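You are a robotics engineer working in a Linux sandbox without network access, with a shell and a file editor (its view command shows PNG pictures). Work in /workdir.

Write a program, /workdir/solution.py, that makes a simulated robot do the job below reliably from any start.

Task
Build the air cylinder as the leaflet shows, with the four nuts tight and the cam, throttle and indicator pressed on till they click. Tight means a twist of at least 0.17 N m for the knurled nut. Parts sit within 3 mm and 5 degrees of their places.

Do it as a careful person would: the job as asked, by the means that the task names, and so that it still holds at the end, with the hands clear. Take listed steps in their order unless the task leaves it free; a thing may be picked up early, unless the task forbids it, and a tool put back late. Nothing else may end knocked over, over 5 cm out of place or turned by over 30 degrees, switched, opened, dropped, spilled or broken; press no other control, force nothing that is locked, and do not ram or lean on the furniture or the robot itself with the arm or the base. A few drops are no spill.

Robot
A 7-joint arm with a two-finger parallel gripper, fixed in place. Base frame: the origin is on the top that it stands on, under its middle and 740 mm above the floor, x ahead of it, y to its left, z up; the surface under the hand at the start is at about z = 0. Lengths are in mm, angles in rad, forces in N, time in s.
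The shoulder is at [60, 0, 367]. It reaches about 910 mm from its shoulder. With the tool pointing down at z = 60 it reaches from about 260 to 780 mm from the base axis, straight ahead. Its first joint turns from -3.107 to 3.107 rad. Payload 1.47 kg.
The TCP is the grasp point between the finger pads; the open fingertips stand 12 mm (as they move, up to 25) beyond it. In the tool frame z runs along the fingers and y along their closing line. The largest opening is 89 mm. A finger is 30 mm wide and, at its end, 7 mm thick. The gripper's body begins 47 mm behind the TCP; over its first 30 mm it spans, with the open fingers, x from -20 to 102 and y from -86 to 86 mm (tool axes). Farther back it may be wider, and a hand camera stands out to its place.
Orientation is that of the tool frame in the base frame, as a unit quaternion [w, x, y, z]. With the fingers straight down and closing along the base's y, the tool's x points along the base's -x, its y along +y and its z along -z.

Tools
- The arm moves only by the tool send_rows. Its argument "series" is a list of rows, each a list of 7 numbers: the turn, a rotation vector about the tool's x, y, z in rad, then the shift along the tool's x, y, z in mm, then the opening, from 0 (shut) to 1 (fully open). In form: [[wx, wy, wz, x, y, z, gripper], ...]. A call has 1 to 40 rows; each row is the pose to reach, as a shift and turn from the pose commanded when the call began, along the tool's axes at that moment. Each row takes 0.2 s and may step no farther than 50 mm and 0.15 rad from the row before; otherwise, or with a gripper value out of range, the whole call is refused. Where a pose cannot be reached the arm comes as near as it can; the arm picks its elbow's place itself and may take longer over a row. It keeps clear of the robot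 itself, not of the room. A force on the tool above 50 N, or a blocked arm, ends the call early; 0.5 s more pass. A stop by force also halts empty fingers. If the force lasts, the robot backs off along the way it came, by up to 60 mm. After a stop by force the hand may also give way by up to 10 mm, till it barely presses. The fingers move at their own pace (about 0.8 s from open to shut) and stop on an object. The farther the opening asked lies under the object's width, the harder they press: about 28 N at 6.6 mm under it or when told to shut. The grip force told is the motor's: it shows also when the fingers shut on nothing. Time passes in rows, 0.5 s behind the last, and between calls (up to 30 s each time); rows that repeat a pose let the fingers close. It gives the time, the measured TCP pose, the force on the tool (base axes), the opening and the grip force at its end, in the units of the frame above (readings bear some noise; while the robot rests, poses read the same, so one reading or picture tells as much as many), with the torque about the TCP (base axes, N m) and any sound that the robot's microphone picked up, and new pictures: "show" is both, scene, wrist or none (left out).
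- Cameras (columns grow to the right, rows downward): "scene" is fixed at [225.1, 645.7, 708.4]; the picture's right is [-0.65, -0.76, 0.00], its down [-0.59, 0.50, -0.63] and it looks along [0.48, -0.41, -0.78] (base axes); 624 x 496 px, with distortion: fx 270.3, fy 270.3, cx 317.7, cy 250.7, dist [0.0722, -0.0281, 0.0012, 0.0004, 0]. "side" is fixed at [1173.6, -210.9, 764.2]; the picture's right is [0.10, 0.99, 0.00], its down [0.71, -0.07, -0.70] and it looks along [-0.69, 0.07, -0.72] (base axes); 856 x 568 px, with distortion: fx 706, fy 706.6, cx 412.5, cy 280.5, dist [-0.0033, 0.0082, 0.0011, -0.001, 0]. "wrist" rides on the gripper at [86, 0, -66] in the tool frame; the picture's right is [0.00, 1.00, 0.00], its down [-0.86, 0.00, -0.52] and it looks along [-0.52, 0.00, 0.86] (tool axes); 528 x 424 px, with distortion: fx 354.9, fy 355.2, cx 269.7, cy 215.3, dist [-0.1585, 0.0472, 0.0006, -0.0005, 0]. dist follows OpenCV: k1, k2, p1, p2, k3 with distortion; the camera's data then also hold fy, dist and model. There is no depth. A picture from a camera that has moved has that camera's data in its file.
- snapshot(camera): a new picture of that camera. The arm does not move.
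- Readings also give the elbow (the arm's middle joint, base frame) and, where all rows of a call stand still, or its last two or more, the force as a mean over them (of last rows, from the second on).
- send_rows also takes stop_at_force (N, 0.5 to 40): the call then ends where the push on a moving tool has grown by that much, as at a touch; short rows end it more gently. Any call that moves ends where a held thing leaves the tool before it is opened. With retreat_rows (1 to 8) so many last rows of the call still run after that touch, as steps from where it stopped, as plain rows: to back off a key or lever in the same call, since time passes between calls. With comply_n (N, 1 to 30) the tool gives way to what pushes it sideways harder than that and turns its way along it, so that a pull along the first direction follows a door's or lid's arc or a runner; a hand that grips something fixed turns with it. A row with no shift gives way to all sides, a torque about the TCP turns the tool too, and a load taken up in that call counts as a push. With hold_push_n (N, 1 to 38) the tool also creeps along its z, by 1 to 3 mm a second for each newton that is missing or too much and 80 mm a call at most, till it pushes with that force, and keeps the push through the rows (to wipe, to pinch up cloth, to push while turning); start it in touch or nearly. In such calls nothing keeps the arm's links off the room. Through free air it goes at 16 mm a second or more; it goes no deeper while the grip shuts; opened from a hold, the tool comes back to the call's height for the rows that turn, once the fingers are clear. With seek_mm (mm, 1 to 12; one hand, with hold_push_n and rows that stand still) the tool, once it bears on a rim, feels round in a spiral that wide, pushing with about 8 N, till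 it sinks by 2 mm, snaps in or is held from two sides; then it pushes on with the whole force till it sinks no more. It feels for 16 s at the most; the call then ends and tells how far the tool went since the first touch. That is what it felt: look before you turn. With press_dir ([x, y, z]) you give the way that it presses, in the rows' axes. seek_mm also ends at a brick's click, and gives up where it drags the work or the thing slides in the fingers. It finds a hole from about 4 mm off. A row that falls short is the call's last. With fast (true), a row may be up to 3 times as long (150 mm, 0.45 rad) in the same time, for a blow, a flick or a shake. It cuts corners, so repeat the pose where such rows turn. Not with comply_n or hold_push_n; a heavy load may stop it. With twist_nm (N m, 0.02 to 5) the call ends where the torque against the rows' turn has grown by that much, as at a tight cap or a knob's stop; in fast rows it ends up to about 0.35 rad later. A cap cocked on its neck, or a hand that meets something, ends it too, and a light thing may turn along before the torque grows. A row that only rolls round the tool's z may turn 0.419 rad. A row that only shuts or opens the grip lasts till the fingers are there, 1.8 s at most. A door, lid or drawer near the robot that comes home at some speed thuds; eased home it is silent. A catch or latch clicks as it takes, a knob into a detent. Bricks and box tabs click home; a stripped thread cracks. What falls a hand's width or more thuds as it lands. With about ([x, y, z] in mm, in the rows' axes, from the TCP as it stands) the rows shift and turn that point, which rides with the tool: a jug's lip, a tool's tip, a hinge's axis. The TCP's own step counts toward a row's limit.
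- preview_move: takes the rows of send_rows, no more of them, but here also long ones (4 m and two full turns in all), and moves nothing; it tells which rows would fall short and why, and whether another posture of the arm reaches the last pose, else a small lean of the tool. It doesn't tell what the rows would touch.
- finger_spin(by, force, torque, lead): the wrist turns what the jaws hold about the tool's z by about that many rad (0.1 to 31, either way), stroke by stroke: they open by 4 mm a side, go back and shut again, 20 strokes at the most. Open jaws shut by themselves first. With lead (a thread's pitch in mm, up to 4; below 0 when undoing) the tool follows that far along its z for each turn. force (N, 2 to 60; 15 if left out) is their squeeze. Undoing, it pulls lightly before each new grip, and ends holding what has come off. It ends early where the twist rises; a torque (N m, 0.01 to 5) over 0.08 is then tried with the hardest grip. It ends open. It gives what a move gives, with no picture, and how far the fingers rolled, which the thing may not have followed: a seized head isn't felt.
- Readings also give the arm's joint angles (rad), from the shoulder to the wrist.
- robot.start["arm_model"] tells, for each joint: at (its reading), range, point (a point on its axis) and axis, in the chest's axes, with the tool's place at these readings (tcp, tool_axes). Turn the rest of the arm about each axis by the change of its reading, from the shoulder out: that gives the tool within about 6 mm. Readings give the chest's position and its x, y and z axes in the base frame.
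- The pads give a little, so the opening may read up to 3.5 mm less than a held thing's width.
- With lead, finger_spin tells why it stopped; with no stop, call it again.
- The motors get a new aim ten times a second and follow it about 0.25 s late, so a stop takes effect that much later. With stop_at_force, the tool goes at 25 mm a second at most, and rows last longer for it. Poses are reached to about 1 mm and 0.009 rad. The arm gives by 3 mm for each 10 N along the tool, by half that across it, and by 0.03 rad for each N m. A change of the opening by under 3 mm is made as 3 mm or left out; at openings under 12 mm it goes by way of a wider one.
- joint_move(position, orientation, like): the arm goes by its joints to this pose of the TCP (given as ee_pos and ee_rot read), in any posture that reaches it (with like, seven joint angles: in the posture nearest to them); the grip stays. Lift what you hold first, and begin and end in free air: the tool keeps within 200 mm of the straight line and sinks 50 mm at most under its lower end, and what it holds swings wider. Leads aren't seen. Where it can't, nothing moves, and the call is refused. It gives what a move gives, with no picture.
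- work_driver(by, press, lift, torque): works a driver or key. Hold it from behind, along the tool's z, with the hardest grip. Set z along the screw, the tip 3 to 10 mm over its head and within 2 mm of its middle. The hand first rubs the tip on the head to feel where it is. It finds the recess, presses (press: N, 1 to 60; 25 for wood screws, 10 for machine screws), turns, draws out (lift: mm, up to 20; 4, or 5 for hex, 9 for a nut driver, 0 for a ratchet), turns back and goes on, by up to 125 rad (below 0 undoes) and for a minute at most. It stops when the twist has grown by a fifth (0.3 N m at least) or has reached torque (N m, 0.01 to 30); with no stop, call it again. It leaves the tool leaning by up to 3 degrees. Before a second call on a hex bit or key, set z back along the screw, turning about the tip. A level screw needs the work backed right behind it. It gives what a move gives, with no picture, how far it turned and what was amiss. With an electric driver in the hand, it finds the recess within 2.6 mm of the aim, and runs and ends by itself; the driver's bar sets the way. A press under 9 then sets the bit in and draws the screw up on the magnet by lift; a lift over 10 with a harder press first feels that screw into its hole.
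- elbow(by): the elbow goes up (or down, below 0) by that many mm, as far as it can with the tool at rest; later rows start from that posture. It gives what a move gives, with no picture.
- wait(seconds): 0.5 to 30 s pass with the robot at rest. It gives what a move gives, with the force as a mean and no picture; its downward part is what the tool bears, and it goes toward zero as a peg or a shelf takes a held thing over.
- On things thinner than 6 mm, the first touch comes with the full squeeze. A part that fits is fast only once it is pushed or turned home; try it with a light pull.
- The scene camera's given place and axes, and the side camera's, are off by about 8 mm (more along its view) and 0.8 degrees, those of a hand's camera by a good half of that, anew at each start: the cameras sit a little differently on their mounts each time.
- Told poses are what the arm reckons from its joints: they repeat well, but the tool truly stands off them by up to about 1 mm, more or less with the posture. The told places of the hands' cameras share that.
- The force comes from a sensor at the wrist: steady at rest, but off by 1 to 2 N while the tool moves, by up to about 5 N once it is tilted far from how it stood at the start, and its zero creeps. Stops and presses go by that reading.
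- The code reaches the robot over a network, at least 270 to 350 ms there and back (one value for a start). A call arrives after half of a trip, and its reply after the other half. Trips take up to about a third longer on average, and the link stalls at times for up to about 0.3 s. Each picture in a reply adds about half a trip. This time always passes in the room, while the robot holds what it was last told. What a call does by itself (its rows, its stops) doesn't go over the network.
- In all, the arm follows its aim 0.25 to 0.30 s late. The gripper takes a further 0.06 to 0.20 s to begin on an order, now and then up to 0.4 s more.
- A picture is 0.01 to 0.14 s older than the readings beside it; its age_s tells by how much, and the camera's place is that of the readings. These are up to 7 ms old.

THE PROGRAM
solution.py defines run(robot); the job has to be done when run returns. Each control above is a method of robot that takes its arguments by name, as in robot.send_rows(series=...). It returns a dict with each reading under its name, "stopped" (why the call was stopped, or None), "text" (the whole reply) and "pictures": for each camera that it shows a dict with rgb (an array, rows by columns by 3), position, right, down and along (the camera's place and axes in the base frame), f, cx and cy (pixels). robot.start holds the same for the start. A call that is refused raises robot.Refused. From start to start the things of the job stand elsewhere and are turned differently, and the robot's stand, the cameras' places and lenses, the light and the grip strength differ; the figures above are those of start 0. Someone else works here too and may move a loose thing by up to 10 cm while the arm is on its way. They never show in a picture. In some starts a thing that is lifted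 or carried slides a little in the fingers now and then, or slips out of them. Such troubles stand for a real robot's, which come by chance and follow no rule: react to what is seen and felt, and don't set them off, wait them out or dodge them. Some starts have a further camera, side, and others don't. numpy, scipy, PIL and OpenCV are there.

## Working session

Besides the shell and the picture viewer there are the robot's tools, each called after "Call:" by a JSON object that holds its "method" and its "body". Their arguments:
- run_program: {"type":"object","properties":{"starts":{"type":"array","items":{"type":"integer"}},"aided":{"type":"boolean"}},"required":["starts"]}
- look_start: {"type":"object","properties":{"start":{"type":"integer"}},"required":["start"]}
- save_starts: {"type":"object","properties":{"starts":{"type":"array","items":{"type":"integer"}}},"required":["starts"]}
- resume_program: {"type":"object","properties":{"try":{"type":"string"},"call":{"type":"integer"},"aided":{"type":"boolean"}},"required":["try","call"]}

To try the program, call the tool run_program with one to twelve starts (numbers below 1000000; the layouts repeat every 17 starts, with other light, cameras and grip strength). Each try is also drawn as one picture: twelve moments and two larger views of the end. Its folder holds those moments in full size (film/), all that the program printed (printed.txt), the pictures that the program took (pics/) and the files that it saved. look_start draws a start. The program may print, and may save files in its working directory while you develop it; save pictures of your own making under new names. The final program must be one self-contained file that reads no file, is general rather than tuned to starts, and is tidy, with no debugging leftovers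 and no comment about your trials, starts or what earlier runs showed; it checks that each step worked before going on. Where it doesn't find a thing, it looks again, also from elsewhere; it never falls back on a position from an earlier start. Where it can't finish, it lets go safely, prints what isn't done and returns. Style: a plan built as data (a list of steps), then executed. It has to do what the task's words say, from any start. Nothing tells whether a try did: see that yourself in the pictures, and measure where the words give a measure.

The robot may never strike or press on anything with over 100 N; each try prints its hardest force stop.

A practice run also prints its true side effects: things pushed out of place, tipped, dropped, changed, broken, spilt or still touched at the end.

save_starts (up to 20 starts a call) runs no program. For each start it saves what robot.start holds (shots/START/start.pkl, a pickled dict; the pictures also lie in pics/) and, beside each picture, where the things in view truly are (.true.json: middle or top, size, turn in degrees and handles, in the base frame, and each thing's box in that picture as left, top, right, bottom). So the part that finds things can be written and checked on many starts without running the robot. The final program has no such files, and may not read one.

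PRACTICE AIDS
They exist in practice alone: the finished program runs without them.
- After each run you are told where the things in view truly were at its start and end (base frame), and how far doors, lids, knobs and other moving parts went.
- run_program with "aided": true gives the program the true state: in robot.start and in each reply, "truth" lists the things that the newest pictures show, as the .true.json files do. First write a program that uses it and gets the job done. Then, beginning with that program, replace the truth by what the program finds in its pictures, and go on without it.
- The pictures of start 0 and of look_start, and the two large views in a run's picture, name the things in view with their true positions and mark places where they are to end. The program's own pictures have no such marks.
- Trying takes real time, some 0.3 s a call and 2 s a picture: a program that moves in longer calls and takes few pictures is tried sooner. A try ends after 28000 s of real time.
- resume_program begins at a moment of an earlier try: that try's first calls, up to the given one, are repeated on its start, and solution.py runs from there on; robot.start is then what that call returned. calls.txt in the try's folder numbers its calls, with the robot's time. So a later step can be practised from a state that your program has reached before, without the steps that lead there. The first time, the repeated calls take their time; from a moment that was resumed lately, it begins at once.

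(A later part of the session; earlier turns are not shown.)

```bash
cd /workdir && wc -l src/* && cat src/p1_geom* src/p2_shape*
```

```text
  117 src/p1_geom.py
  176 src/p2_shape.py
  176 src/p3_view.py
  263 src/p4_find.py
  151 src/p5_arm.py
  304 src/p6_plan.py
  201 src/p7_look.py
  385 src/p8_job.py
 1773 total
"""Builds the air cylinder of the leaflet, guided by the wrist camera and the force sensor.

Lengths are in mm, angles in rad, forces in N and twists in N m. A pose is a 4 x 4 matrix in the
robot's base frame. A part's own frame has its origin in the middle of its foot and z along its axis.
"""
import contextlib
import functools
import itertools
import math
from dataclasses import dataclass, field, replace

import cv2
import numpy as np
from scipy.optimize import least_squares
from scipy.spatial.transform import Rotation

# ---------------------------------------------------------------- poses

UP = np.array([0.0, 0.0, 1.0])
QUARTER = math.pi / 2


def unit(v):
    v = np.asarray(v, float)
    return v / np.linalg.norm(v)


def wrap(angle):
    return (angle + math.pi) % math.tau - math.pi


def heading(v):
    return math.atan2(v[1], v[0])


def toward(angle):
    return np.array([math.cos(angle), math.sin(angle), 0.0])


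def apart(a, b):
    """The level distance between two points."""
    return math.hypot(a[0] - b[0], a[1] - b[1])


def frame(at=(0, 0, 0), turn=(0, 0, 0)):
    """A pose from a place and a rotation vector or matrix."""
    pose = np.eye(4)
    turn = np.array(turn, float)
    pose[:3, :3] = turn if turn.ndim == 2 else cv2.Rodrigues(turn)[0]
    pose[:3, 3] = at
    return pose


def twist(x):
    return frame(x[:3], x[3:6])


def planar(x, y, yaw=0.0, z=0.0):
    return frame((x, y, z), (0, 0, yaw))


def flat(pose):
    """The pose on the table that is nearest to a pose."""
    return planar(*pose[:2, 3], heading(pose[:3, 0]))


def inverse(pose):
    back = pose[:3, :3].T
    return frame(-back @ pose[:3, 3], back)


def apply(pose, points):
    return np.asarray(points, float) @ pose[:3, :3].T + pose[:3, 3]


def rotvec(pose):
    return Rotation.from_matrix(pose[:3, :3]).as_rotvec()


def squared_up(columns):
    return Rotation.from_matrix(np.column_stack(columns)).as_matrix()


def shifted(pose, by):
    return frame(by) @ pose


def raised(pose, by):
    return shifted(pose, UP * by)


def blend(a, b, share):
    step = inverse(a) @ b
    return a @ frame(step[:3, 3] * share, rotvec(step) * share)


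def alike(a, b, shift=15, turn=0.25):
    step = inverse(a) @ b
    return np.linalg.norm(step[:3, 3]) < shift and np.linalg.norm(rotvec(step)) < turn


def tilt_of(pose):
    return math.acos(np.clip(pose[2, 2], -1, 1))


def hand_pose(at, yaw, pitch=0.0):
    """Fingers down, camera side towards yaw; a positive pitch raises the camera side."""
    x = toward(yaw) * math.cos(pitch) + UP * math.sin(pitch)
    z = toward(yaw) * math.sin(pitch) - UP * math.cos(pitch)
    return frame(at, np.column_stack([x, np.cross(z, x), z]))


def yaw_and_pitch(pose):
    yaw = heading(pose[:3, 1]) + QUARTER
    return wrap(yaw), math.atan2(pose[:3, 2] @ toward(yaw), -pose[2, 2])


# ---------------------------------------------------------------- shapes

def circle(x, y, z, r, count):
    a = np.linspace(0, math.tau, count, endpoint=False)
    return np.c_[x + r * np.cos(a), y + r * np.sin(a), z + 0 * a]


class Shape:
    """The edges of a thing that show in pictures, and the solids that it is made of."""

    def __init__(self, rings=(), walls=(), lines=(), cylinders=(), boxes=()):
        self.cylinders = np.reshape(cylinders, (-1, 5)).astype(float)  # x, y, z0, z1, r
        self.boxes = np.reshape(boxes, (-1, 3, 2)).astype(float)       # low and high of x, y, z
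        self.hulls = [np.vstack([circle(x, y, z, r, 16) for z in (z0, z1)]) for x, y, z0, z1, r in self.cylinders]
        self.hulls += [np.array(list(itertools.product(*box))) for box in self.boxes]
        self.corners = np.vstack(self.hulls)
        points, tangents = [np.zeros((0, 3))], [np.zeros((0, 3))]
        for x, y, z, r in rings:
            points.append(circle(x, y, z, r, int(10 + 2 * r)))
            tangents.append(np.cross(UP, points[-1] - (x, y, z)) / r)
        for a, b in np.array(list(lines), float):
            count = int(3 + min(np.linalg.norm(b - a) / 5, 25))
            points.append(np.linspace(a, b, count + 2)[1:-1])
            tangents.append(np.tile(unit(b - a), (count, 1)))
        levels = [(x, y, z, r, side) for x, y, z0, z1, r in walls for side in (-1, 1)
                  for z in np.linspace(z0, z1, int(5 + (z1 - z0) / 6))[1:-1]]
        self.levels = np.reshape(levels, (-1, 5))
        self.points = np.vstack(points)
        self.tangents = np.vstack(tangents + [np.tile(UP, (len(levels), 1))])

    def edges(self, eye):
        """Points on the edges, with the outlines of round walls as seen from eye."""
        x, y, z, r, side = self.levels.T
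        dx, dy = eye[0] - x, eye[1] - y
        a = np.arctan2(dy, dx) + side * np.arccos(r / np.maximum(np.hypot(dx, dy), r))
        return np.vstack([self.points, np.c_[x + r * np.cos(a), y + r * np.sin(a), z]])

    def hides(self, eye, points, grow):
        """Which points lie behind the solids, these grown by a margin."""
        ray = points - eye
        ray[np.abs(ray) < 1e-9] = 1e-9
        hidden = np.zeros(len(points), bool)
        for x, y, z0, z1, r in self.cylinders:
            off = eye[:2] - (x, y)
            a, b = (ray[:, :2] ** 2).sum(1), ray[:, :2] @ off
            root = np.sqrt(np.maximum(b * b - a * (off @ off - (r + grow) ** 2), 0))
            ends = (np.array([[z0 - grow], [z1 + grow]]) - eye[2]) / ray[:, 2]
            hidden |= (np.maximum(np.maximum((-b - root) / a, ends.min(0)), 0)
                       < np.minimum(np.minimum((root - b) / a, ends.max(0)), 1))
        for box in self.boxes:
            ends = ((box + (-grow, grow)).T - eye)[:, None] / ray
            hidden |= np.maximum(ends.min(0).max(1), 0) < np.minimum(ends.max(0).min(1), 1)
        return hidden


def rectangle(x0, x1, y0, y1, z):
    corners = [(x0, y0, z), (x1, y0, z), (x1, y1, z), (x0, y1, z)]
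    return list(zip(corners, corners[1:] + corners[:1]))


def turned(steps, rings=()):
    """A turned part from its steps (z0, z1, radius) and further rings (z, radius)."""
    rings = [(z, r) for z0, z1, r in steps for z in (z0, z1)] + list(rings)
    steps = [(0, 0, *step) for step in steps]
    return Shape(rings=[(0, 0, z, r) for z, r in rings], walls=steps, cylinders=steps)


# In the frame of the cylinder's base, z is the cylinder's axis and the ports lie towards -y.
AXIS = (0, 0)
RODS = [(-28, 28), (28, -28), (28, 28), (-28, -28)]
THROTTLE_PORT, INDICATOR_PORT = (-22, -62), (22, -62)
PORTS = [THROTTLE_PORT, INDICATOR_PORT]
BLOCK_TOP, PORT_TOP, ROD_TOP = 29, 46, 126

BASE = Shape(
    rings=[(*port, PORT_TOP, 8) for port in PORTS] + [(*rod, ROD_TOP, 2.2) for rod in RODS]
    + [(*THROTTLE_PORT, PORT_TOP, 4.8), (*INDICATOR_PORT, PORT_TOP, 3.8), (*AXIS, 32.6, 19.3)],
    walls=[(*rod, BLOCK_TOP, 113, 2.7) for rod in RODS] + [(*port, BLOCK_TOP, 41, 8.5) for port in PORTS],
    lines=rectangle(-54.5, 54.5, -84.5, 54.5, 7.6) + rectangle(-38, 38, -78, 38, 27.8),
    cylinders=[(*rod, BLOCK_TOP, ROD_TOP, 2.8) for rod in RODS]
    + [(*port, BLOCK_TOP, PORT_TOP, 8) for port in PORTS] + [(*AXIS, BLOCK_TOP, 32.6, 19.3)],
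    boxes=[(-54.5, 54.5, -84.5, 54.5, 0, 7.6), (-38, 38, -78, 38, 7.6, 27.8)])

CAP = Shape(
    rings=[(*AXIS, 35, 14), (*AXIS, 35, 8.3), (*AXIS, 19, 14)] + [(*rod, 19, 3.65) for rod in RODS],
    walls=[(*AXIS, 19, 35, 14)],
    lines=rectangle(-38, 38, -38, 38, 5) + rectangle(-38, 38, -38, 38, 19),
    cylinders=[(*AXIS, 19, 35, 14), (*AXIS, 0, 5, 19.5)], boxes=[(-38, 38, -38, 38, 5, 19)])

HOLDER = Shape(lines=rectangle(-45, 45, -16, 16, 18) + rectangle(-45, 45, -16, 16, 0),
               boxes=[(-45, 45, -16, 16, 0, 18)])

# The leaflet stands on its x axis and leans back along y, towards the wall.
LEAFLET = Shape(boxes=[(-212, 212, 15 * k, 195, 0, 30 * (k + 1)) for k in range(9)])
SHEET = Shape(lines=itertools.pairwise([(-210, 133, 265), (-210, 0, 1), (0, 0, 1), (210, 0, 1), (210, 133, 265), (-210, 133, 265)]),
              boxes=[(-200, 200, 140, 190, 0, 2)])
WALL = Shape(boxes=[(-1500, 1500, 0, 900, 0, 900)])

# The robot and a post stand on a plate that overhangs a round pedestal.
PEDESTAL = Shape(cylinders=[(0, 0, 0, 70, 112), (60, 0, 100, 370, 62), (-105, 165, 100, 1200, 28)])
PLATE = Shape(boxes=[(-135, 135, -140, 220, 68, 100)])


@dataclass(frozen=True)
class Grip:
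    station: float          # the place on the part's axis that comes between the pads
    width: float


@dataclass(frozen=True)
class Kind:
    shape: Shape
    height: float
    colours: tuple          # of the shape's solids; it is first looked for by the first
    tilts: tuple = (0,)     # the tilts of its axis at which it can rest, in degrees
    grips: tuple = ()
    tips: float = None      # where the fingertips are when it is set in place from straight above
    count: int = 1

    def resting(self, at, yaw, tilt):
        """Its pose when it rests on the level of at, with its middle above at and leaning towards yaw."""
        pose = planar(0, 0, yaw) @ frame(turn=(0, tilt, 0))
        x, y, _ = apply(pose, UP * self.height / 2)
        return shifted(pose, np.subtract(at, (x, y, apply(pose, self.shape.corners)[:, 2].min())))


KINDS = {
    "holder": Kind(HOLDER, 18, ("grey",)),
    "cap": Kind(CAP, 35, ("blue",) * 3, (0, 180, 90), (Grip(14, 76), Grip(31, 28)), 8),
    "piston": Kind(turned([(0, 16, 19.5), (16, 118, 5), (118, 126.7, 3.4)]), 128, ("yellow", None, None), (0, 98.3),
                   (Grip(50, 10), Grip(75, 10), Grip(105, 10)), 92),
    "cam": Kind(turned([(0, 14, 11), (14, 23, 6)]), 23, ("red",) * 2, (0, 180, 90), (Grip(9, 22), Grip(15, 22), Grip(3, 22)), 3),
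    "sleeve": Kind(turned([(0, 20, 10)], [(20, 5.7)]), 20, ("orange",), (0, 90), (Grip(11, 20), Grip(16, 20)), 7),
    "barrel": Kind(turned([(0, 70, 23.5)], [(70, 20)]), 70, ("glass",), (0, 90), (Grip(40, 47), Grip(55, 47)), 48),
    "indicator": Kind(turned([(13.2, 33.4, 8), (0, 13.2, 2.9), (33.4, 36.7, 6.5)], [(41, 2.3)]), 41,
                      ("teal", "grey", None), (90,), (Grip(27, 16),)),
    "throttle": Kind(turned([(13.5, 35.4, 8.55), (0, 13.5, 4), (40.7, 48, 5.9)]), 48, ("grey", "grey", "brass"), (90,),
                     (Grip(28, 17),)),
    "bush": Kind(turned([(14, 24, 11), (0, 14, 7.85)], [(24, 5.5)]), 24, ("bronze",) * 2, (0, 180, 77, 90),
                 (Grip(19, 22), Grip(23, 22), Grip(15, 22)), 14),
    "spring": Kind(turned([(1, 42, 17.6)], [(42, 15.6)]), 43, ("grey",), (0, 90), (Grip(24, 36),), 26),
    "nut": Kind(turned([(5.2, 17, 10.9), (0, 5.2, 6.3)], [(17, 3.5)]), 17, ("dark",) * 2, (0, 180, 47, 90),
                (Grip(11, 22), Grip(16, 22), Grip(6.5, 22)), 7, count=4),
}

MAX_GAP = 88.9


def fingertips(gap):
    """How far the fingertips stand beyond the TCP; the jaws swing on 55 mm links."""
    return math.sqrt(55 ** 2 - (gap / 2 - 9) ** 2) - 29.8


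def finger_boxes(gap, tip):
    layers = [(16, 7, 0, 40), (11, 13, 6, 45), (14, 19, 38, 55), (10, 44, 52, 80)]
    return [(-wide, wide, *sorted((side * gap / 2, side * (gap / 2 + thick))), tip - top, tip - foot)
            for wide, thick, foot, top in layers for side in (-1, 1)]


@functools.cache
def hand_points(gap, shut_to=None):
    """Points on the hand and its camera; with shut_to the fingers are as long as they get in shutting."""
    boxes = finger_boxes(gap, fingertips(gap if shut_to is None else shut_to)) + [
        (-22, 22, -55, 55, -77, -47), (-31, 31, -55, 55, -120, -77), (-41, 41, -50, 50, -160, -120),
        (-57, -30, -22, 22, -128, -78), (68, 117, -28, 28, -110, -55), (35, 80, -10, 10, -138, -95),
        (-46, 46, -46, 46, -295, -160)]
    points = []
    for box in np.reshape(boxes, (-1, 3, 2)).astype(float):
        grid = np.array(list(itertools.product(*(np.linspace(a, b, int((b - a) / 8) + 2) for a, b in box))))
        points.append(grid[np.isin(grid[:, 0], box[0]) | (grid[:, 2] == box[2, 1])])
    return np.vstack(points)


EMPTY_HAND = np.vstack([hand_points(gap) for gap in (0, 45, MAX_GAP)])
```

```bash
cd /workdir && cat src/p3_view* src/p4_find*
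```

```text
# ---------------------------------------------------------------- pictures

TOLD_MOUNT = frame((86, 0, -66), squared_up([(0, 1, 0), (-0.8557, 0, -0.5175), (-0.5175, 0, 0.8557)]))
TABLE_GREEN = np.array([105, 128, 107], np.float32)

# A colour is a range of warmth, of greenness and of lightness, as logarithms of ratios to the table's colour.
COLOURS = {
    "table": ((-0.05, 0.05), (-0.045, 0.06), (-1.2, 0.7)),
    "glass": ((-0.3, -0.055), (-0.1, 0.08), (-0.9, 0.15)),
    "blue": ((-9, -0.45), (-0.5, 0.07), (-1.6, 1)),
    "teal": ((-9, -0.35), (0.1, 9), (-1.3, 1)),
    "red": ((0.4, 9), (-9, -0.45), (-9, 1)),
    "yellow": ((0.45, 9), (0.1, 9), (-9, 1)),
    "brass": ((0.3, 9), (-0.08, 9), (-1.5, 1)),
    "orange": ((0.75, 9), (-0.42, 0.13), (-9, 1)),
    "bronze": ((0.22, 0.9), (-0.35, 0.14), (-1.6, 1)),
    "grey": ((-0.15, 0.25), (-0.3, -0.045), (-9, 1.3)),
    "dark": ((-0.08, 0.25), (-0.3, -0.04), (-9, -0.3)),
    "white": ((-0.15, 0.25), (-0.3, -0.08), (0.05, 1.3)),
}


class Camera:
    """What is learnt of the wrist camera: how it sits on the hand, and how it renders the table's green."""

    def __init__(self):
        self.mount = TOLD_MOUNT
        self.offsets, self.greens = [], []

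    def view(self, picture, tcp, gap):
        axes = squared_up([picture["right"], picture["down"], picture["along"]])
        tool = frame(picture["position"], axes) @ inverse(TOLD_MOUNT)
        self.offsets.append(tcp - tool[:3, 3])
        samples = picture["rgb"][::4, ::4].reshape(-1, 3).astype(np.float32)
        red, green, blue = samples.T
        samples = samples[(green > 1.1 * red) & (green > 1.05 * blue) & (green > 50)]
        if len(samples) > 400 or not self.greens:
            self.greens.append(np.median(samples, axis=0) if len(samples) else TABLE_GREEN)
        cast = np.median([seen / seen[1] for seen in self.greens[:12]], axis=0)
        return View(self, picture, shifted(tool, np.median(self.offsets, axis=0)), gap, cast * self.greens[-1][1])


class View:
    """A picture of the wrist camera, with the pose of the tool that it was taken from."""

    def __init__(self, camera, picture, tool, gap, green):
        self.camera, self.tool, self.green = camera, tool, green
        self.lens = np.array([[picture["f"], 0, picture["cx"]], [0, picture["fy"], picture["cy"]], [0, 0, 1]])
        self.dist = np.array(picture["dist"], float)
        self.image = cv2.GaussianBlur(picture["rgb"].astype(np.float32), (0, 0), 0.6)
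        self.size = self.image.shape[1::-1]
        self.fingers = Shape(boxes=finger_boxes(gap, fingertips(gap)))
        self.masks = {}

    @property
    def pose(self):
        return self.tool @ self.camera.mount

    def tones(self):
        balanced = cv2.GaussianBlur(self.image, (0, 0), 0.8) * (TABLE_GREEN / self.green)
        red, green, blue = np.log((balanced + 6) / (TABLE_GREEN + 6)).transpose(2, 0, 1)
        return np.dstack([red - blue, green - (red + blue) / 2, green])

    def shows(self, colour):
        """Which pixels have a colour."""
        if colour not in self.masks:
            self.masks[colour] = cv2.inRange(self.tones, *np.array(COLOURS[colour], float).T) > 0
        return self.masks[colour]

    def clear_of(self, solids, level=0):
        """Which pixels show a level past the fingers and these solids."""
        grid = np.dstack(np.meshgrid(*(np.arange(1.5, count, 4) for count in self.size)))
        eye, points = self.pose[:3, 3], self.onto(grid, level + 4)
        hidden = np.zeros(len(points), bool)
        for shape, pose in [(self.fingers, self.tool), *solids]:
            key = shape, pose.tobytes(), eye.tobytes(), level
            if key not in self.masks:
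                self.masks[key] = shape.hides(apply(inverse(pose), eye), apply(inverse(pose), points), 2.5)
            hidden |= self.masks[key]
        return cv2.resize(hidden.reshape(grid.shape[:2]).view(np.uint8), self.size, interpolation=cv2.INTER_NEAREST) == 0

    def pixels(self, points):
        """Where points in the camera's frame show."""
        x, y = (points[:, :2] / np.maximum(points[:, 2:], 1)).T
        k1, k2, p1, p2, k3 = self.dist
        r = np.minimum(x * x + y * y, 2)
        gain = 1 + r * (k1 + r * (k2 + r * k3))
        return np.c_[x * gain + 2 * p1 * x * y + p2 * (r + 2 * x * x),
                     y * gain + 2 * p2 * x * y + p1 * (r + 2 * y * y)] @ self.lens[:2, :2] + self.lens[:2, 2]

    def project(self, points):
        return self.pixels(apply(inverse(self.pose), points))

    def scale(self, point):
        """Pixels to the millimetre at a point."""
        return self.lens[0, 0] / np.linalg.norm(point - self.pose[:3, 3])

    def sees(self, points):
        """Which points are in the picture and not behind a finger."""
        local = apply(inverse(self.pose), points)
        u, v = self.pixels(local).T
        columns, rows = self.size
        return ((local[:, 2] > 20) & (u > 3) & (u < columns - 4) & (v > 3) & (v < rows - 4)
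                & ~self.fingers.hides(self.camera.mount[:3, 3], apply(self.camera.mount, local), 0.7))

    def onto(self, pixels, z):
        """Where the rays through these pixels meet the level z."""
        flat = cv2.undistortPoints(np.reshape(pixels, (-1, 1, 2)).astype(float), self.lens, self.dist)[:, 0]
        rays, eye = np.c_[flat, np.ones(len(flat))] @ self.pose[:3, :3].T, self.pose[:3, 3]
        return eye + rays * ((z - eye[2]) / np.minimum(rays[:, 2], -0.05))[:, None]

    def outline(self, shape, pose):
        """The pixels of a shape's edge points."""
        local = inverse(self.pose) @ pose
        return self.pixels(apply(local, shape.edges(inverse(local)[:3, 3])))

    def find_edges(self, shape, pose, reach, others=()):
        """Look across each edge of a shape for the nearest strong change of colour."""
        eye = self.pose[:3, 3]
        own_eye = apply(inverse(pose), eye)
        own = shape.edges(own_eye)
        points = apply(pose, own)
        seen = self.sees(points) & ~shape.hides(own_eye, own, -0.3)
        for other, place in others:
            seen &= ~other.hides(apply(inverse(place), eye), apply(inverse(place), points), 0.3)
        at = self.project(points)
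        along = self.project(apply(pose, own + 0.1 * shape.tangents)) - at
        along /= np.linalg.norm(along, axis=1, keepdims=True) + 1e-9
        across = along[:, ::-1] * (1, -1)
        steps = np.arange(-reach - 1, reach + 1.01, 0.25)
        grid = at[:, None] + across[:, None] * steps[:, None]
        profile = np.mean([cv2.remap(self.image, (grid + k * along[:, None]).astype(np.float32), None,
                                     cv2.INTER_CUBIC, borderMode=cv2.BORDER_REPLICATE) for k in (-1, 0, 1)], 0)
        slope = np.linalg.norm(profile[:, 4:] - profile[:, :-4], axis=2)
        before, here, after, steps = slope[:, :-2], slope[:, 1:-1], slope[:, 2:], steps[3:-3]
        merit = here * ((here >= before) & (here > after)) * np.exp(-(steps / reach) ** 2)
        best = np.arange(len(at)), merit.argmax(1)
        bend = np.minimum(before[best] - 2 * here[best] + after[best], -1e-6)
        offset = steps[best[1]] + np.clip(0.125 * (before[best] - after[best]) / bend, -0.25, 0.25)
        weight = seen * (merit[best] > 0) * np.clip((here[best] - 2.5) / 8, 0, 1)
        return at + across * offset[:, None], across, weight, seen


@dataclass
class Fit:
    x: np.ndarray
    match: float            # share of the visible edge points that lie on an edge of the picture
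    count: int              # visible edge points


def fit(sightings, guess, spread, reaches=(6, 4, 2.5, 1.5), others=()):
    """Adjust x till the shapes of sightings(x), each (view, shape, pose), lie on the pictures' edges."""
    x = guess = np.array(guess, float)
    stiffness = np.diag(0.25 / np.square(spread))
    nudges = np.diag(np.minimum(spread, 1) * 1e-3)
    for reach in reaches:
        found = [view.find_edges(shape, pose, reach, others) for view, shape, pose in sightings(x)]
        target, across, weight, seen = (np.concatenate(column) for column in zip(*found))

        def misses(at):
            drawn = np.vstack([view.outline(shape, pose) for view, shape, pose in sightings(at)])
            return ((drawn - target) * across).sum(1)

        miss = misses(x)
        slopes = np.column_stack([(misses(x + nudge) - miss) / nudge.sum() for nudge in nudges])
        step = np.zeros(len(x))
        for scale in np.maximum(0.6 * reach * 0.8 ** np.arange(10), 0.4):
            trust = weight / (1 + ((miss + slopes @ step) / scale) ** 2) ** 2
            step = -np.linalg.solve(slopes.T @ (slopes * trust[:, None]) + stiffness,
                                    slopes.T @ (trust * miss) + stiffness @ (x - guess))
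        x = x + step
    close = np.abs(miss + slopes @ step) < 0.7
    return Fit(x, float((weight * close).sum() / max(seen.sum(), 1)), int(seen.sum()))


# ---------------------------------------------------------------- the table

class Terrain:
    """The height of what stands at each place of the table, all things widened by a margin."""

    CORNER, SIZE = np.array([-300, -1100]), (2200, 1500)

    def __init__(self, solids, margin):
        self.heights = np.zeros(self.SIZE, np.int16)
        hulls = [apply(pose, hull) for shape, pose in solids for hull in shape.hulls]
        for hull in sorted(hulls, key=lambda points: points[:, 2].max()):
            outline = cv2.convexHull(np.rint(hull[:, :2] - self.CORNER).astype(np.int32))
            top = round(hull[:, 2].max())
            cv2.fillConvexPoly(self.heights, outline, top)
            cv2.polylines(self.heights, [outline], True, top, 2 * margin)

    def height(self, points):
        x, y = np.clip(np.rint(points[:, :2] - self.CORNER).astype(int), 0, np.array(self.SIZE[::-1]) - 1).T
        return self.heights[y, x]

    def depth(self, points):
        """How far the points would have to rise to be clear of everything."""
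        return float((self.height(points) - points[:, 2]).max())


@dataclass(eq=False)
class Thing:
    name: str
    pose: np.ndarray
    lost: bool = False      # then the pose tells where to begin looking
    failed: list = field(default_factory=list)  # poses of the hand that did not get hold of it

    @property
    def kind(self):
        return KINDS[self.name]

    @property
    def middle(self):
        return apply(self.pose, UP * self.kind.height / 2)

    @property
    def lying(self):
        return math.sin(tilt_of(self.pose)) > 0.2

    @property
    def upended(self):
        return tilt_of(self.pose) > 3


class Table:
    """What is known of the things on the table."""

    def __init__(self):
        self.fixtures = [(PEDESTAL, np.eye(4))]
        self.base = None
        self.built = []     # the steps whose parts are in their places
        self.loose = []
        self.outline = None

    def build(self, part, step):
        self.loose.remove(part)
        self.built.append(step)

    def unbuild(self, step):
        self.built.remove(step)
        self.loose.append(Thing(step.name, self.base @ step.seat, lost=True))

    def assembly(self, base):
        return [(BASE, base)] + [(KINDS[step.name].shape, base @ step.seat) for step in self.built]

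    def solids(self, without=None, assembly=True, plate=True):
        solids = self.fixtures + [(thing.kind.shape, thing.pose) for thing in self.loose
                                  if thing is not without and not thing.lost]
        if assembly and self.base is not None:
            solids += self.assembly(self.base)
        return solids + [(PLATE, np.eye(4))] * plate

    def inside(self, point):
        """How far a point is from the table's edge."""
        return cv2.pointPolygonTest(self.outline, (float(point[0]), float(point[1])), True)


# ---------------------------------------------------------------- finding things

MIN_OVERLAP, MIN_MATCH = 0.42, 0.33     # of its colours and of its edges, for a thing to count as seen


def nudged(kind, pose, x):
    """A pose shifted along the table and turned about the thing's middle."""
    middle = frame(apply(pose, UP * kind.height / 2))
    return middle @ planar(*x) @ inverse(middle) @ pose


def rested(kind, pose):
    """The nearest pose in which a part rests on the table."""
    tilt = math.radians(min(kind.tilts, key=lambda degrees: abs(math.radians(degrees) - tilt_of(pose))))
    yaw = heading(pose[:3, 2] if math.sin(tilt) > 0.2 else pose[:3, 0] * math.cos(tilt))
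    return kind.resting(apply(pose, UP * kind.height / 2) * (1, 1, 0), yaw, tilt)


def refine(kind, pose, views, spread, lift=0.001):
    """Fit a resting part's place and turn to pictures; gives the pose and how well the edges match."""
    turns = kind.shape.boxes.size or math.sin(tilt_of(pose)) > 0.2
    found = fit(lambda x: [(view, kind.shape, nudged(kind, pose, x)) for view in views], np.zeros(4),
                (spread, spread, spread / 20 if turns else 1e-4, lift), (2.5 * spread, 1.5 * spread, 2, 1.5))
    return nudged(kind, pose, found.x), found.match


def closed(mask, radius):
    size = 2 * math.ceil(radius) + 1
    return cv2.morphologyEx(mask.view(np.uint8), cv2.MORPH_CLOSE, cv2.getStructuringElement(cv2.MORPH_ELLIPSE, (size, size)))


def patches(view, mask, z, least, most):
    """The middles, in pixels, of a mask's patches that measure from least to most across at the level z."""
    joined = closed(mask, min(2 * view.scale(view.onto(view.lens[:2, 2], z)[0]), 6))
    for outline in cv2.findContours(joined, cv2.RETR_LIST, cv2.CHAIN_APPROX_SIMPLE)[0]:
        sums = cv2.moments(cv2.convexHull(outline))
        if sums["m00"] > 12 and cv2.contourArea(outline, True) < 0:
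            middle = np.array([sums["m10"], sums["m01"]]) / sums["m00"]
            if least < 2 * cv2.minEnclosingCircle(outline)[1] / view.scale(view.onto(middle, z)[0]) < most:
                yield middle


def overlap(view, clear, kind, pose):
    """How well a thing at a pose covers the patch of its colours, from 0 to 1; None if it is mostly hidden."""
    local = inverse(view.pose) @ pose
    hulls = [apply(local, hull) for hull in kind.shape.hulls]
    if min(hull[:, 2].min() for hull in hulls) < 25:
        return None
    drawn, scale = [view.pixels(hull) for hull in hulls], view.scale(pose[:3, 3])
    low, high = np.rint(np.vstack(drawn).min(0) - 6 * scale), np.vstack(drawn).max(0) + 6 * scale
    if (high < 0).any() or (low > view.size).any():
        return None
    solids = np.full((high - low).astype(int)[::-1], -1, np.int16)
    for k in np.argsort([-np.linalg.norm(hull.mean(0)) for hull in hulls]):
        cv2.fillConvexPoly(solids, cv2.convexHull(np.rint(8 * (drawn[k] - low)).astype(np.int32)), int(k), shift=3)

    def window(mask):
        return cv2.warpAffine(mask.view(np.uint8), np.c_[np.eye(2), -low], solids.shape[::-1], flags=cv2.INTER_NEAREST) > 0

    counted, painted = window(clear), np.array([*kind.colours, ""], str)[solids]
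    if counted[painted == kind.colours[0]].mean() < 0.55:
        return None
    shares = []
    for colour in dict.fromkeys(filter(None, kind.colours)):
        own, shown = painted == colour, closed(window(view.shows(colour)), min(2 * scale, 6)) > 0
        judged = counted & (own | (solids < 0))
        if (own & counted).sum() > 5:
            shares.append((own & shown & judged).sum() / ((own | shown) & judged).sum())
    return float(np.average(shares, weights=(2, 1)[:len(shares)])) if shares else None


def guesses(view, clear, name, tilts, level, fits):
    """For each patch of a kind's colour, the resting poses that cover it best."""
    kind = KINDS[name]
    coloured = np.vstack([hull for hull, colour in zip(kind.shape.hulls, kind.colours) if colour == kind.colours[0]])
    centre = (coloured.min(0) + coloured.max(0)) / 2
    across = 2 * np.linalg.norm(coloured - centre, axis=1).max()
    for pixel in patches(view, view.shows(kind.colours[0]) & clear, level + 10, 0.45 * across, 1.4 * across + 12):
        for tilt in np.radians(tilts):
            lying, rated = math.sin(tilt) > 0.2, []
            for yaw in np.arange(24) * math.tau / 24 if lying or kind.shape.boxes.size else [0.0]:
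                pose = kind.resting(UP * level, yaw, tilt)
                middle = apply(pose, centre)
                pose = shifted(pose, view.onto(pixel, middle[2])[0] - middle)
                if fits(Thing(name, pose)):
                    rated.append((overlap(view, clear, kind, pose) or 0, yaw, pose))
            rated.sort(key=lambda one: -one[0])
            reverse = [one for one in rated if lying and abs(wrap(one[1] - rated[0][1])) > 2.6]
            yield from (pose for share, _, pose in rated[:1] + reverse[:1] if share > 0.35)


def find(name, views, solids, fits, tilts, levels=(0,)):
    """The things of a kind that show past these solids, the surest first; fits tells where one can be."""
    kind, found = KINDS[name], []
    for level in levels:
        clears = {view: view.clear_of(solids, level) for view in views}
        for view, pose in ((view, pose) for view in views for pose in guesses(view, clears[view], name, tilts, level, fits)):
            pose, _ = refine(kind, pose, [view], 2.0)
            shares = {other: overlap(other, clear, kind, pose) for other, clear in clears.items()}
            shares = {other: share for other, share in shares.items() if share is not None}
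            share = np.mean(list(shares.values()) or 0)
            if share > MIN_OVERLAP:
                pose, match = refine(kind, pose, list(shares), 1.5, 3.0 if level else 0.001)
                usual = abs(tilt_of(pose) - math.radians(kind.tilts[0])) < 0.1
                if match > MIN_MATCH:
                    found.append((share + 0.5 * match + 0.05 * usual - 0.1 * bool(level) - 0.15 / len(shares), Thing(name, pose)))
                    found[-1][1].info = (found[-1][0], share, match, len(shares))  # DEV
    things = []
    for _, thing in sorted(found, key=lambda one: -one[0]):
        if all(apart(thing.middle, other.middle) > 18 for other in things):
            things.append(thing)
    return things


def bases_in(view, near=None, built=()):
    """The poses of the base that go with a pair of blue ports, or lie about near, with their fits; best first."""
    tops = [view.onto(pixel, PORT_TOP)[0] for pixel in patches(view, view.shows("blue"), PORT_TOP, 9, 26)]
    poses = [] if near is None else [near @ planar(x, y) for x in (-5, 0, 5) for y in (-5, 0, 5)]
    for a, b in itertools.permutations(tops, 2):
        if abs(apart(a, b) - 44) < 6:
            poses.append(planar(*a[:2], heading(b - a)) @ planar(*np.negative(THROTTLE_PORT)))
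    fits = [fit(lambda x: [(view, BASE, pose @ twist(x))], np.zeros(6), (5, 5, 4, 0.01, 0.01, 0.05), (8, 5, 3, 2),
                [(shape, pose @ seat) for shape, seat in built]) for pose in poses]
    return sorted(((found.match, pose @ twist(found.x)) for found, pose in zip(fits, poses) if found.count > 120),
                  key=lambda one: -one[0])


CELL = 5                # of the plan of the table


def from_above(views, colour):
    """For each cell of the table's plan, the share of the views that show a colour there."""
    x, y = np.meshgrid(*(np.arange(0, count, CELL) + start for count, start in zip(Terrain.SIZE[::-1], Terrain.CORNER)))
    cells = np.c_[x.ravel(), y.ravel(), np.zeros(x.size)]
    votes, voters = np.zeros((2, *x.shape), np.float32)
    for view in views:
        pixels = view.project(cells).reshape(*x.shape, 2).astype(np.float32)
        clear = view.clear_of([])
        votes += cv2.remap((clear & view.shows(colour)).view(np.uint8), pixels, None, cv2.INTER_NEAREST)
        voters += cv2.remap(clear.view(np.uint8), pixels, None, cv2.INTER_NEAREST)
    return votes / np.maximum(voters, 1)


def find_outline(views):
    """The corners of the green table, or None."""
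    green = cv2.morphologyEx((from_above(views, "table") > 0.6).view(np.uint8), cv2.MORPH_OPEN, np.ones((7, 7), np.uint8))
    pieces = cv2.findContours(green, cv2.RETR_EXTERNAL, cv2.CHAIN_APPROX_SIMPLE)[0]
    if not pieces:
        return None
    return (cv2.boxPoints(cv2.minAreaRect(max(pieces, key=cv2.contourArea))) * CELL + Terrain.CORNER).astype(np.float32)


def find_leaflet(views, outline):
    """The leaflet's pose, from its foot: a long white edge within the table, with green before and beside it."""
    within = cv2.fillConvexPoly(np.zeros(np.array(Terrain.SIZE) // CELL, np.uint8),
                                np.rint((outline - Terrain.CORNER) / CELL).astype(np.int32), 1)
    plan = cv2.erode(within, np.ones((9, 9), np.uint8)) * (from_above(views, "white") - from_above(views, "table"))
    grid = np.dstack([*np.meshgrid(*[np.arange(-260, 261, CELL)] * 2), np.zeros((105, 105))])
    best = []
    for yaw in np.radians(np.arange(0, 360, 4)):
        x, y, _ = (grid @ planar(0, 0, yaw)[:3, :3]).transpose(2, 0, 1)
        sheet = (abs(x) < 210) & (y > 0) & (y < 40)
        around = (abs(x) < 245) & (y > -30) & (y < 20) & ~sheet
        _, merit, _, cell = cv2.minMaxLoc(cv2.filter2D(plan, -1, sheet / sheet.sum() - around / around.sum()))
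        best.append((merit, *(np.multiply(cell, CELL) + Terrain.CORNER), yaw))
    merit, *place = max(best)
    rough = planar(*place)
    found = max((fit(lambda x: [(view, SHEET, rough @ planar(*x)) for view in views], (along, 0, 0), (15, 8, 0.04), (10, 6, 3, 2))
                 for along in (-20, 0, 20)), key=lambda one: one.match)
    note("leaflet", merit, found)  # DEV
    return rough @ planar(*found.x) if merit > 0.9 else None


def wall_behind(leaflet, outline):
    """The pose of the wall, which runs along the table's edge behind the leaflet."""
    middle = outline.mean(0)
    edges = [(a + b) / 2 - middle for a, b in zip(outline, np.roll(outline, 1, axis=0))]
    back = max(edges, key=lambda edge: unit(edge) @ leaflet[:2, 1])
    return planar(*(middle + back), heading(back) - QUARTER)
```

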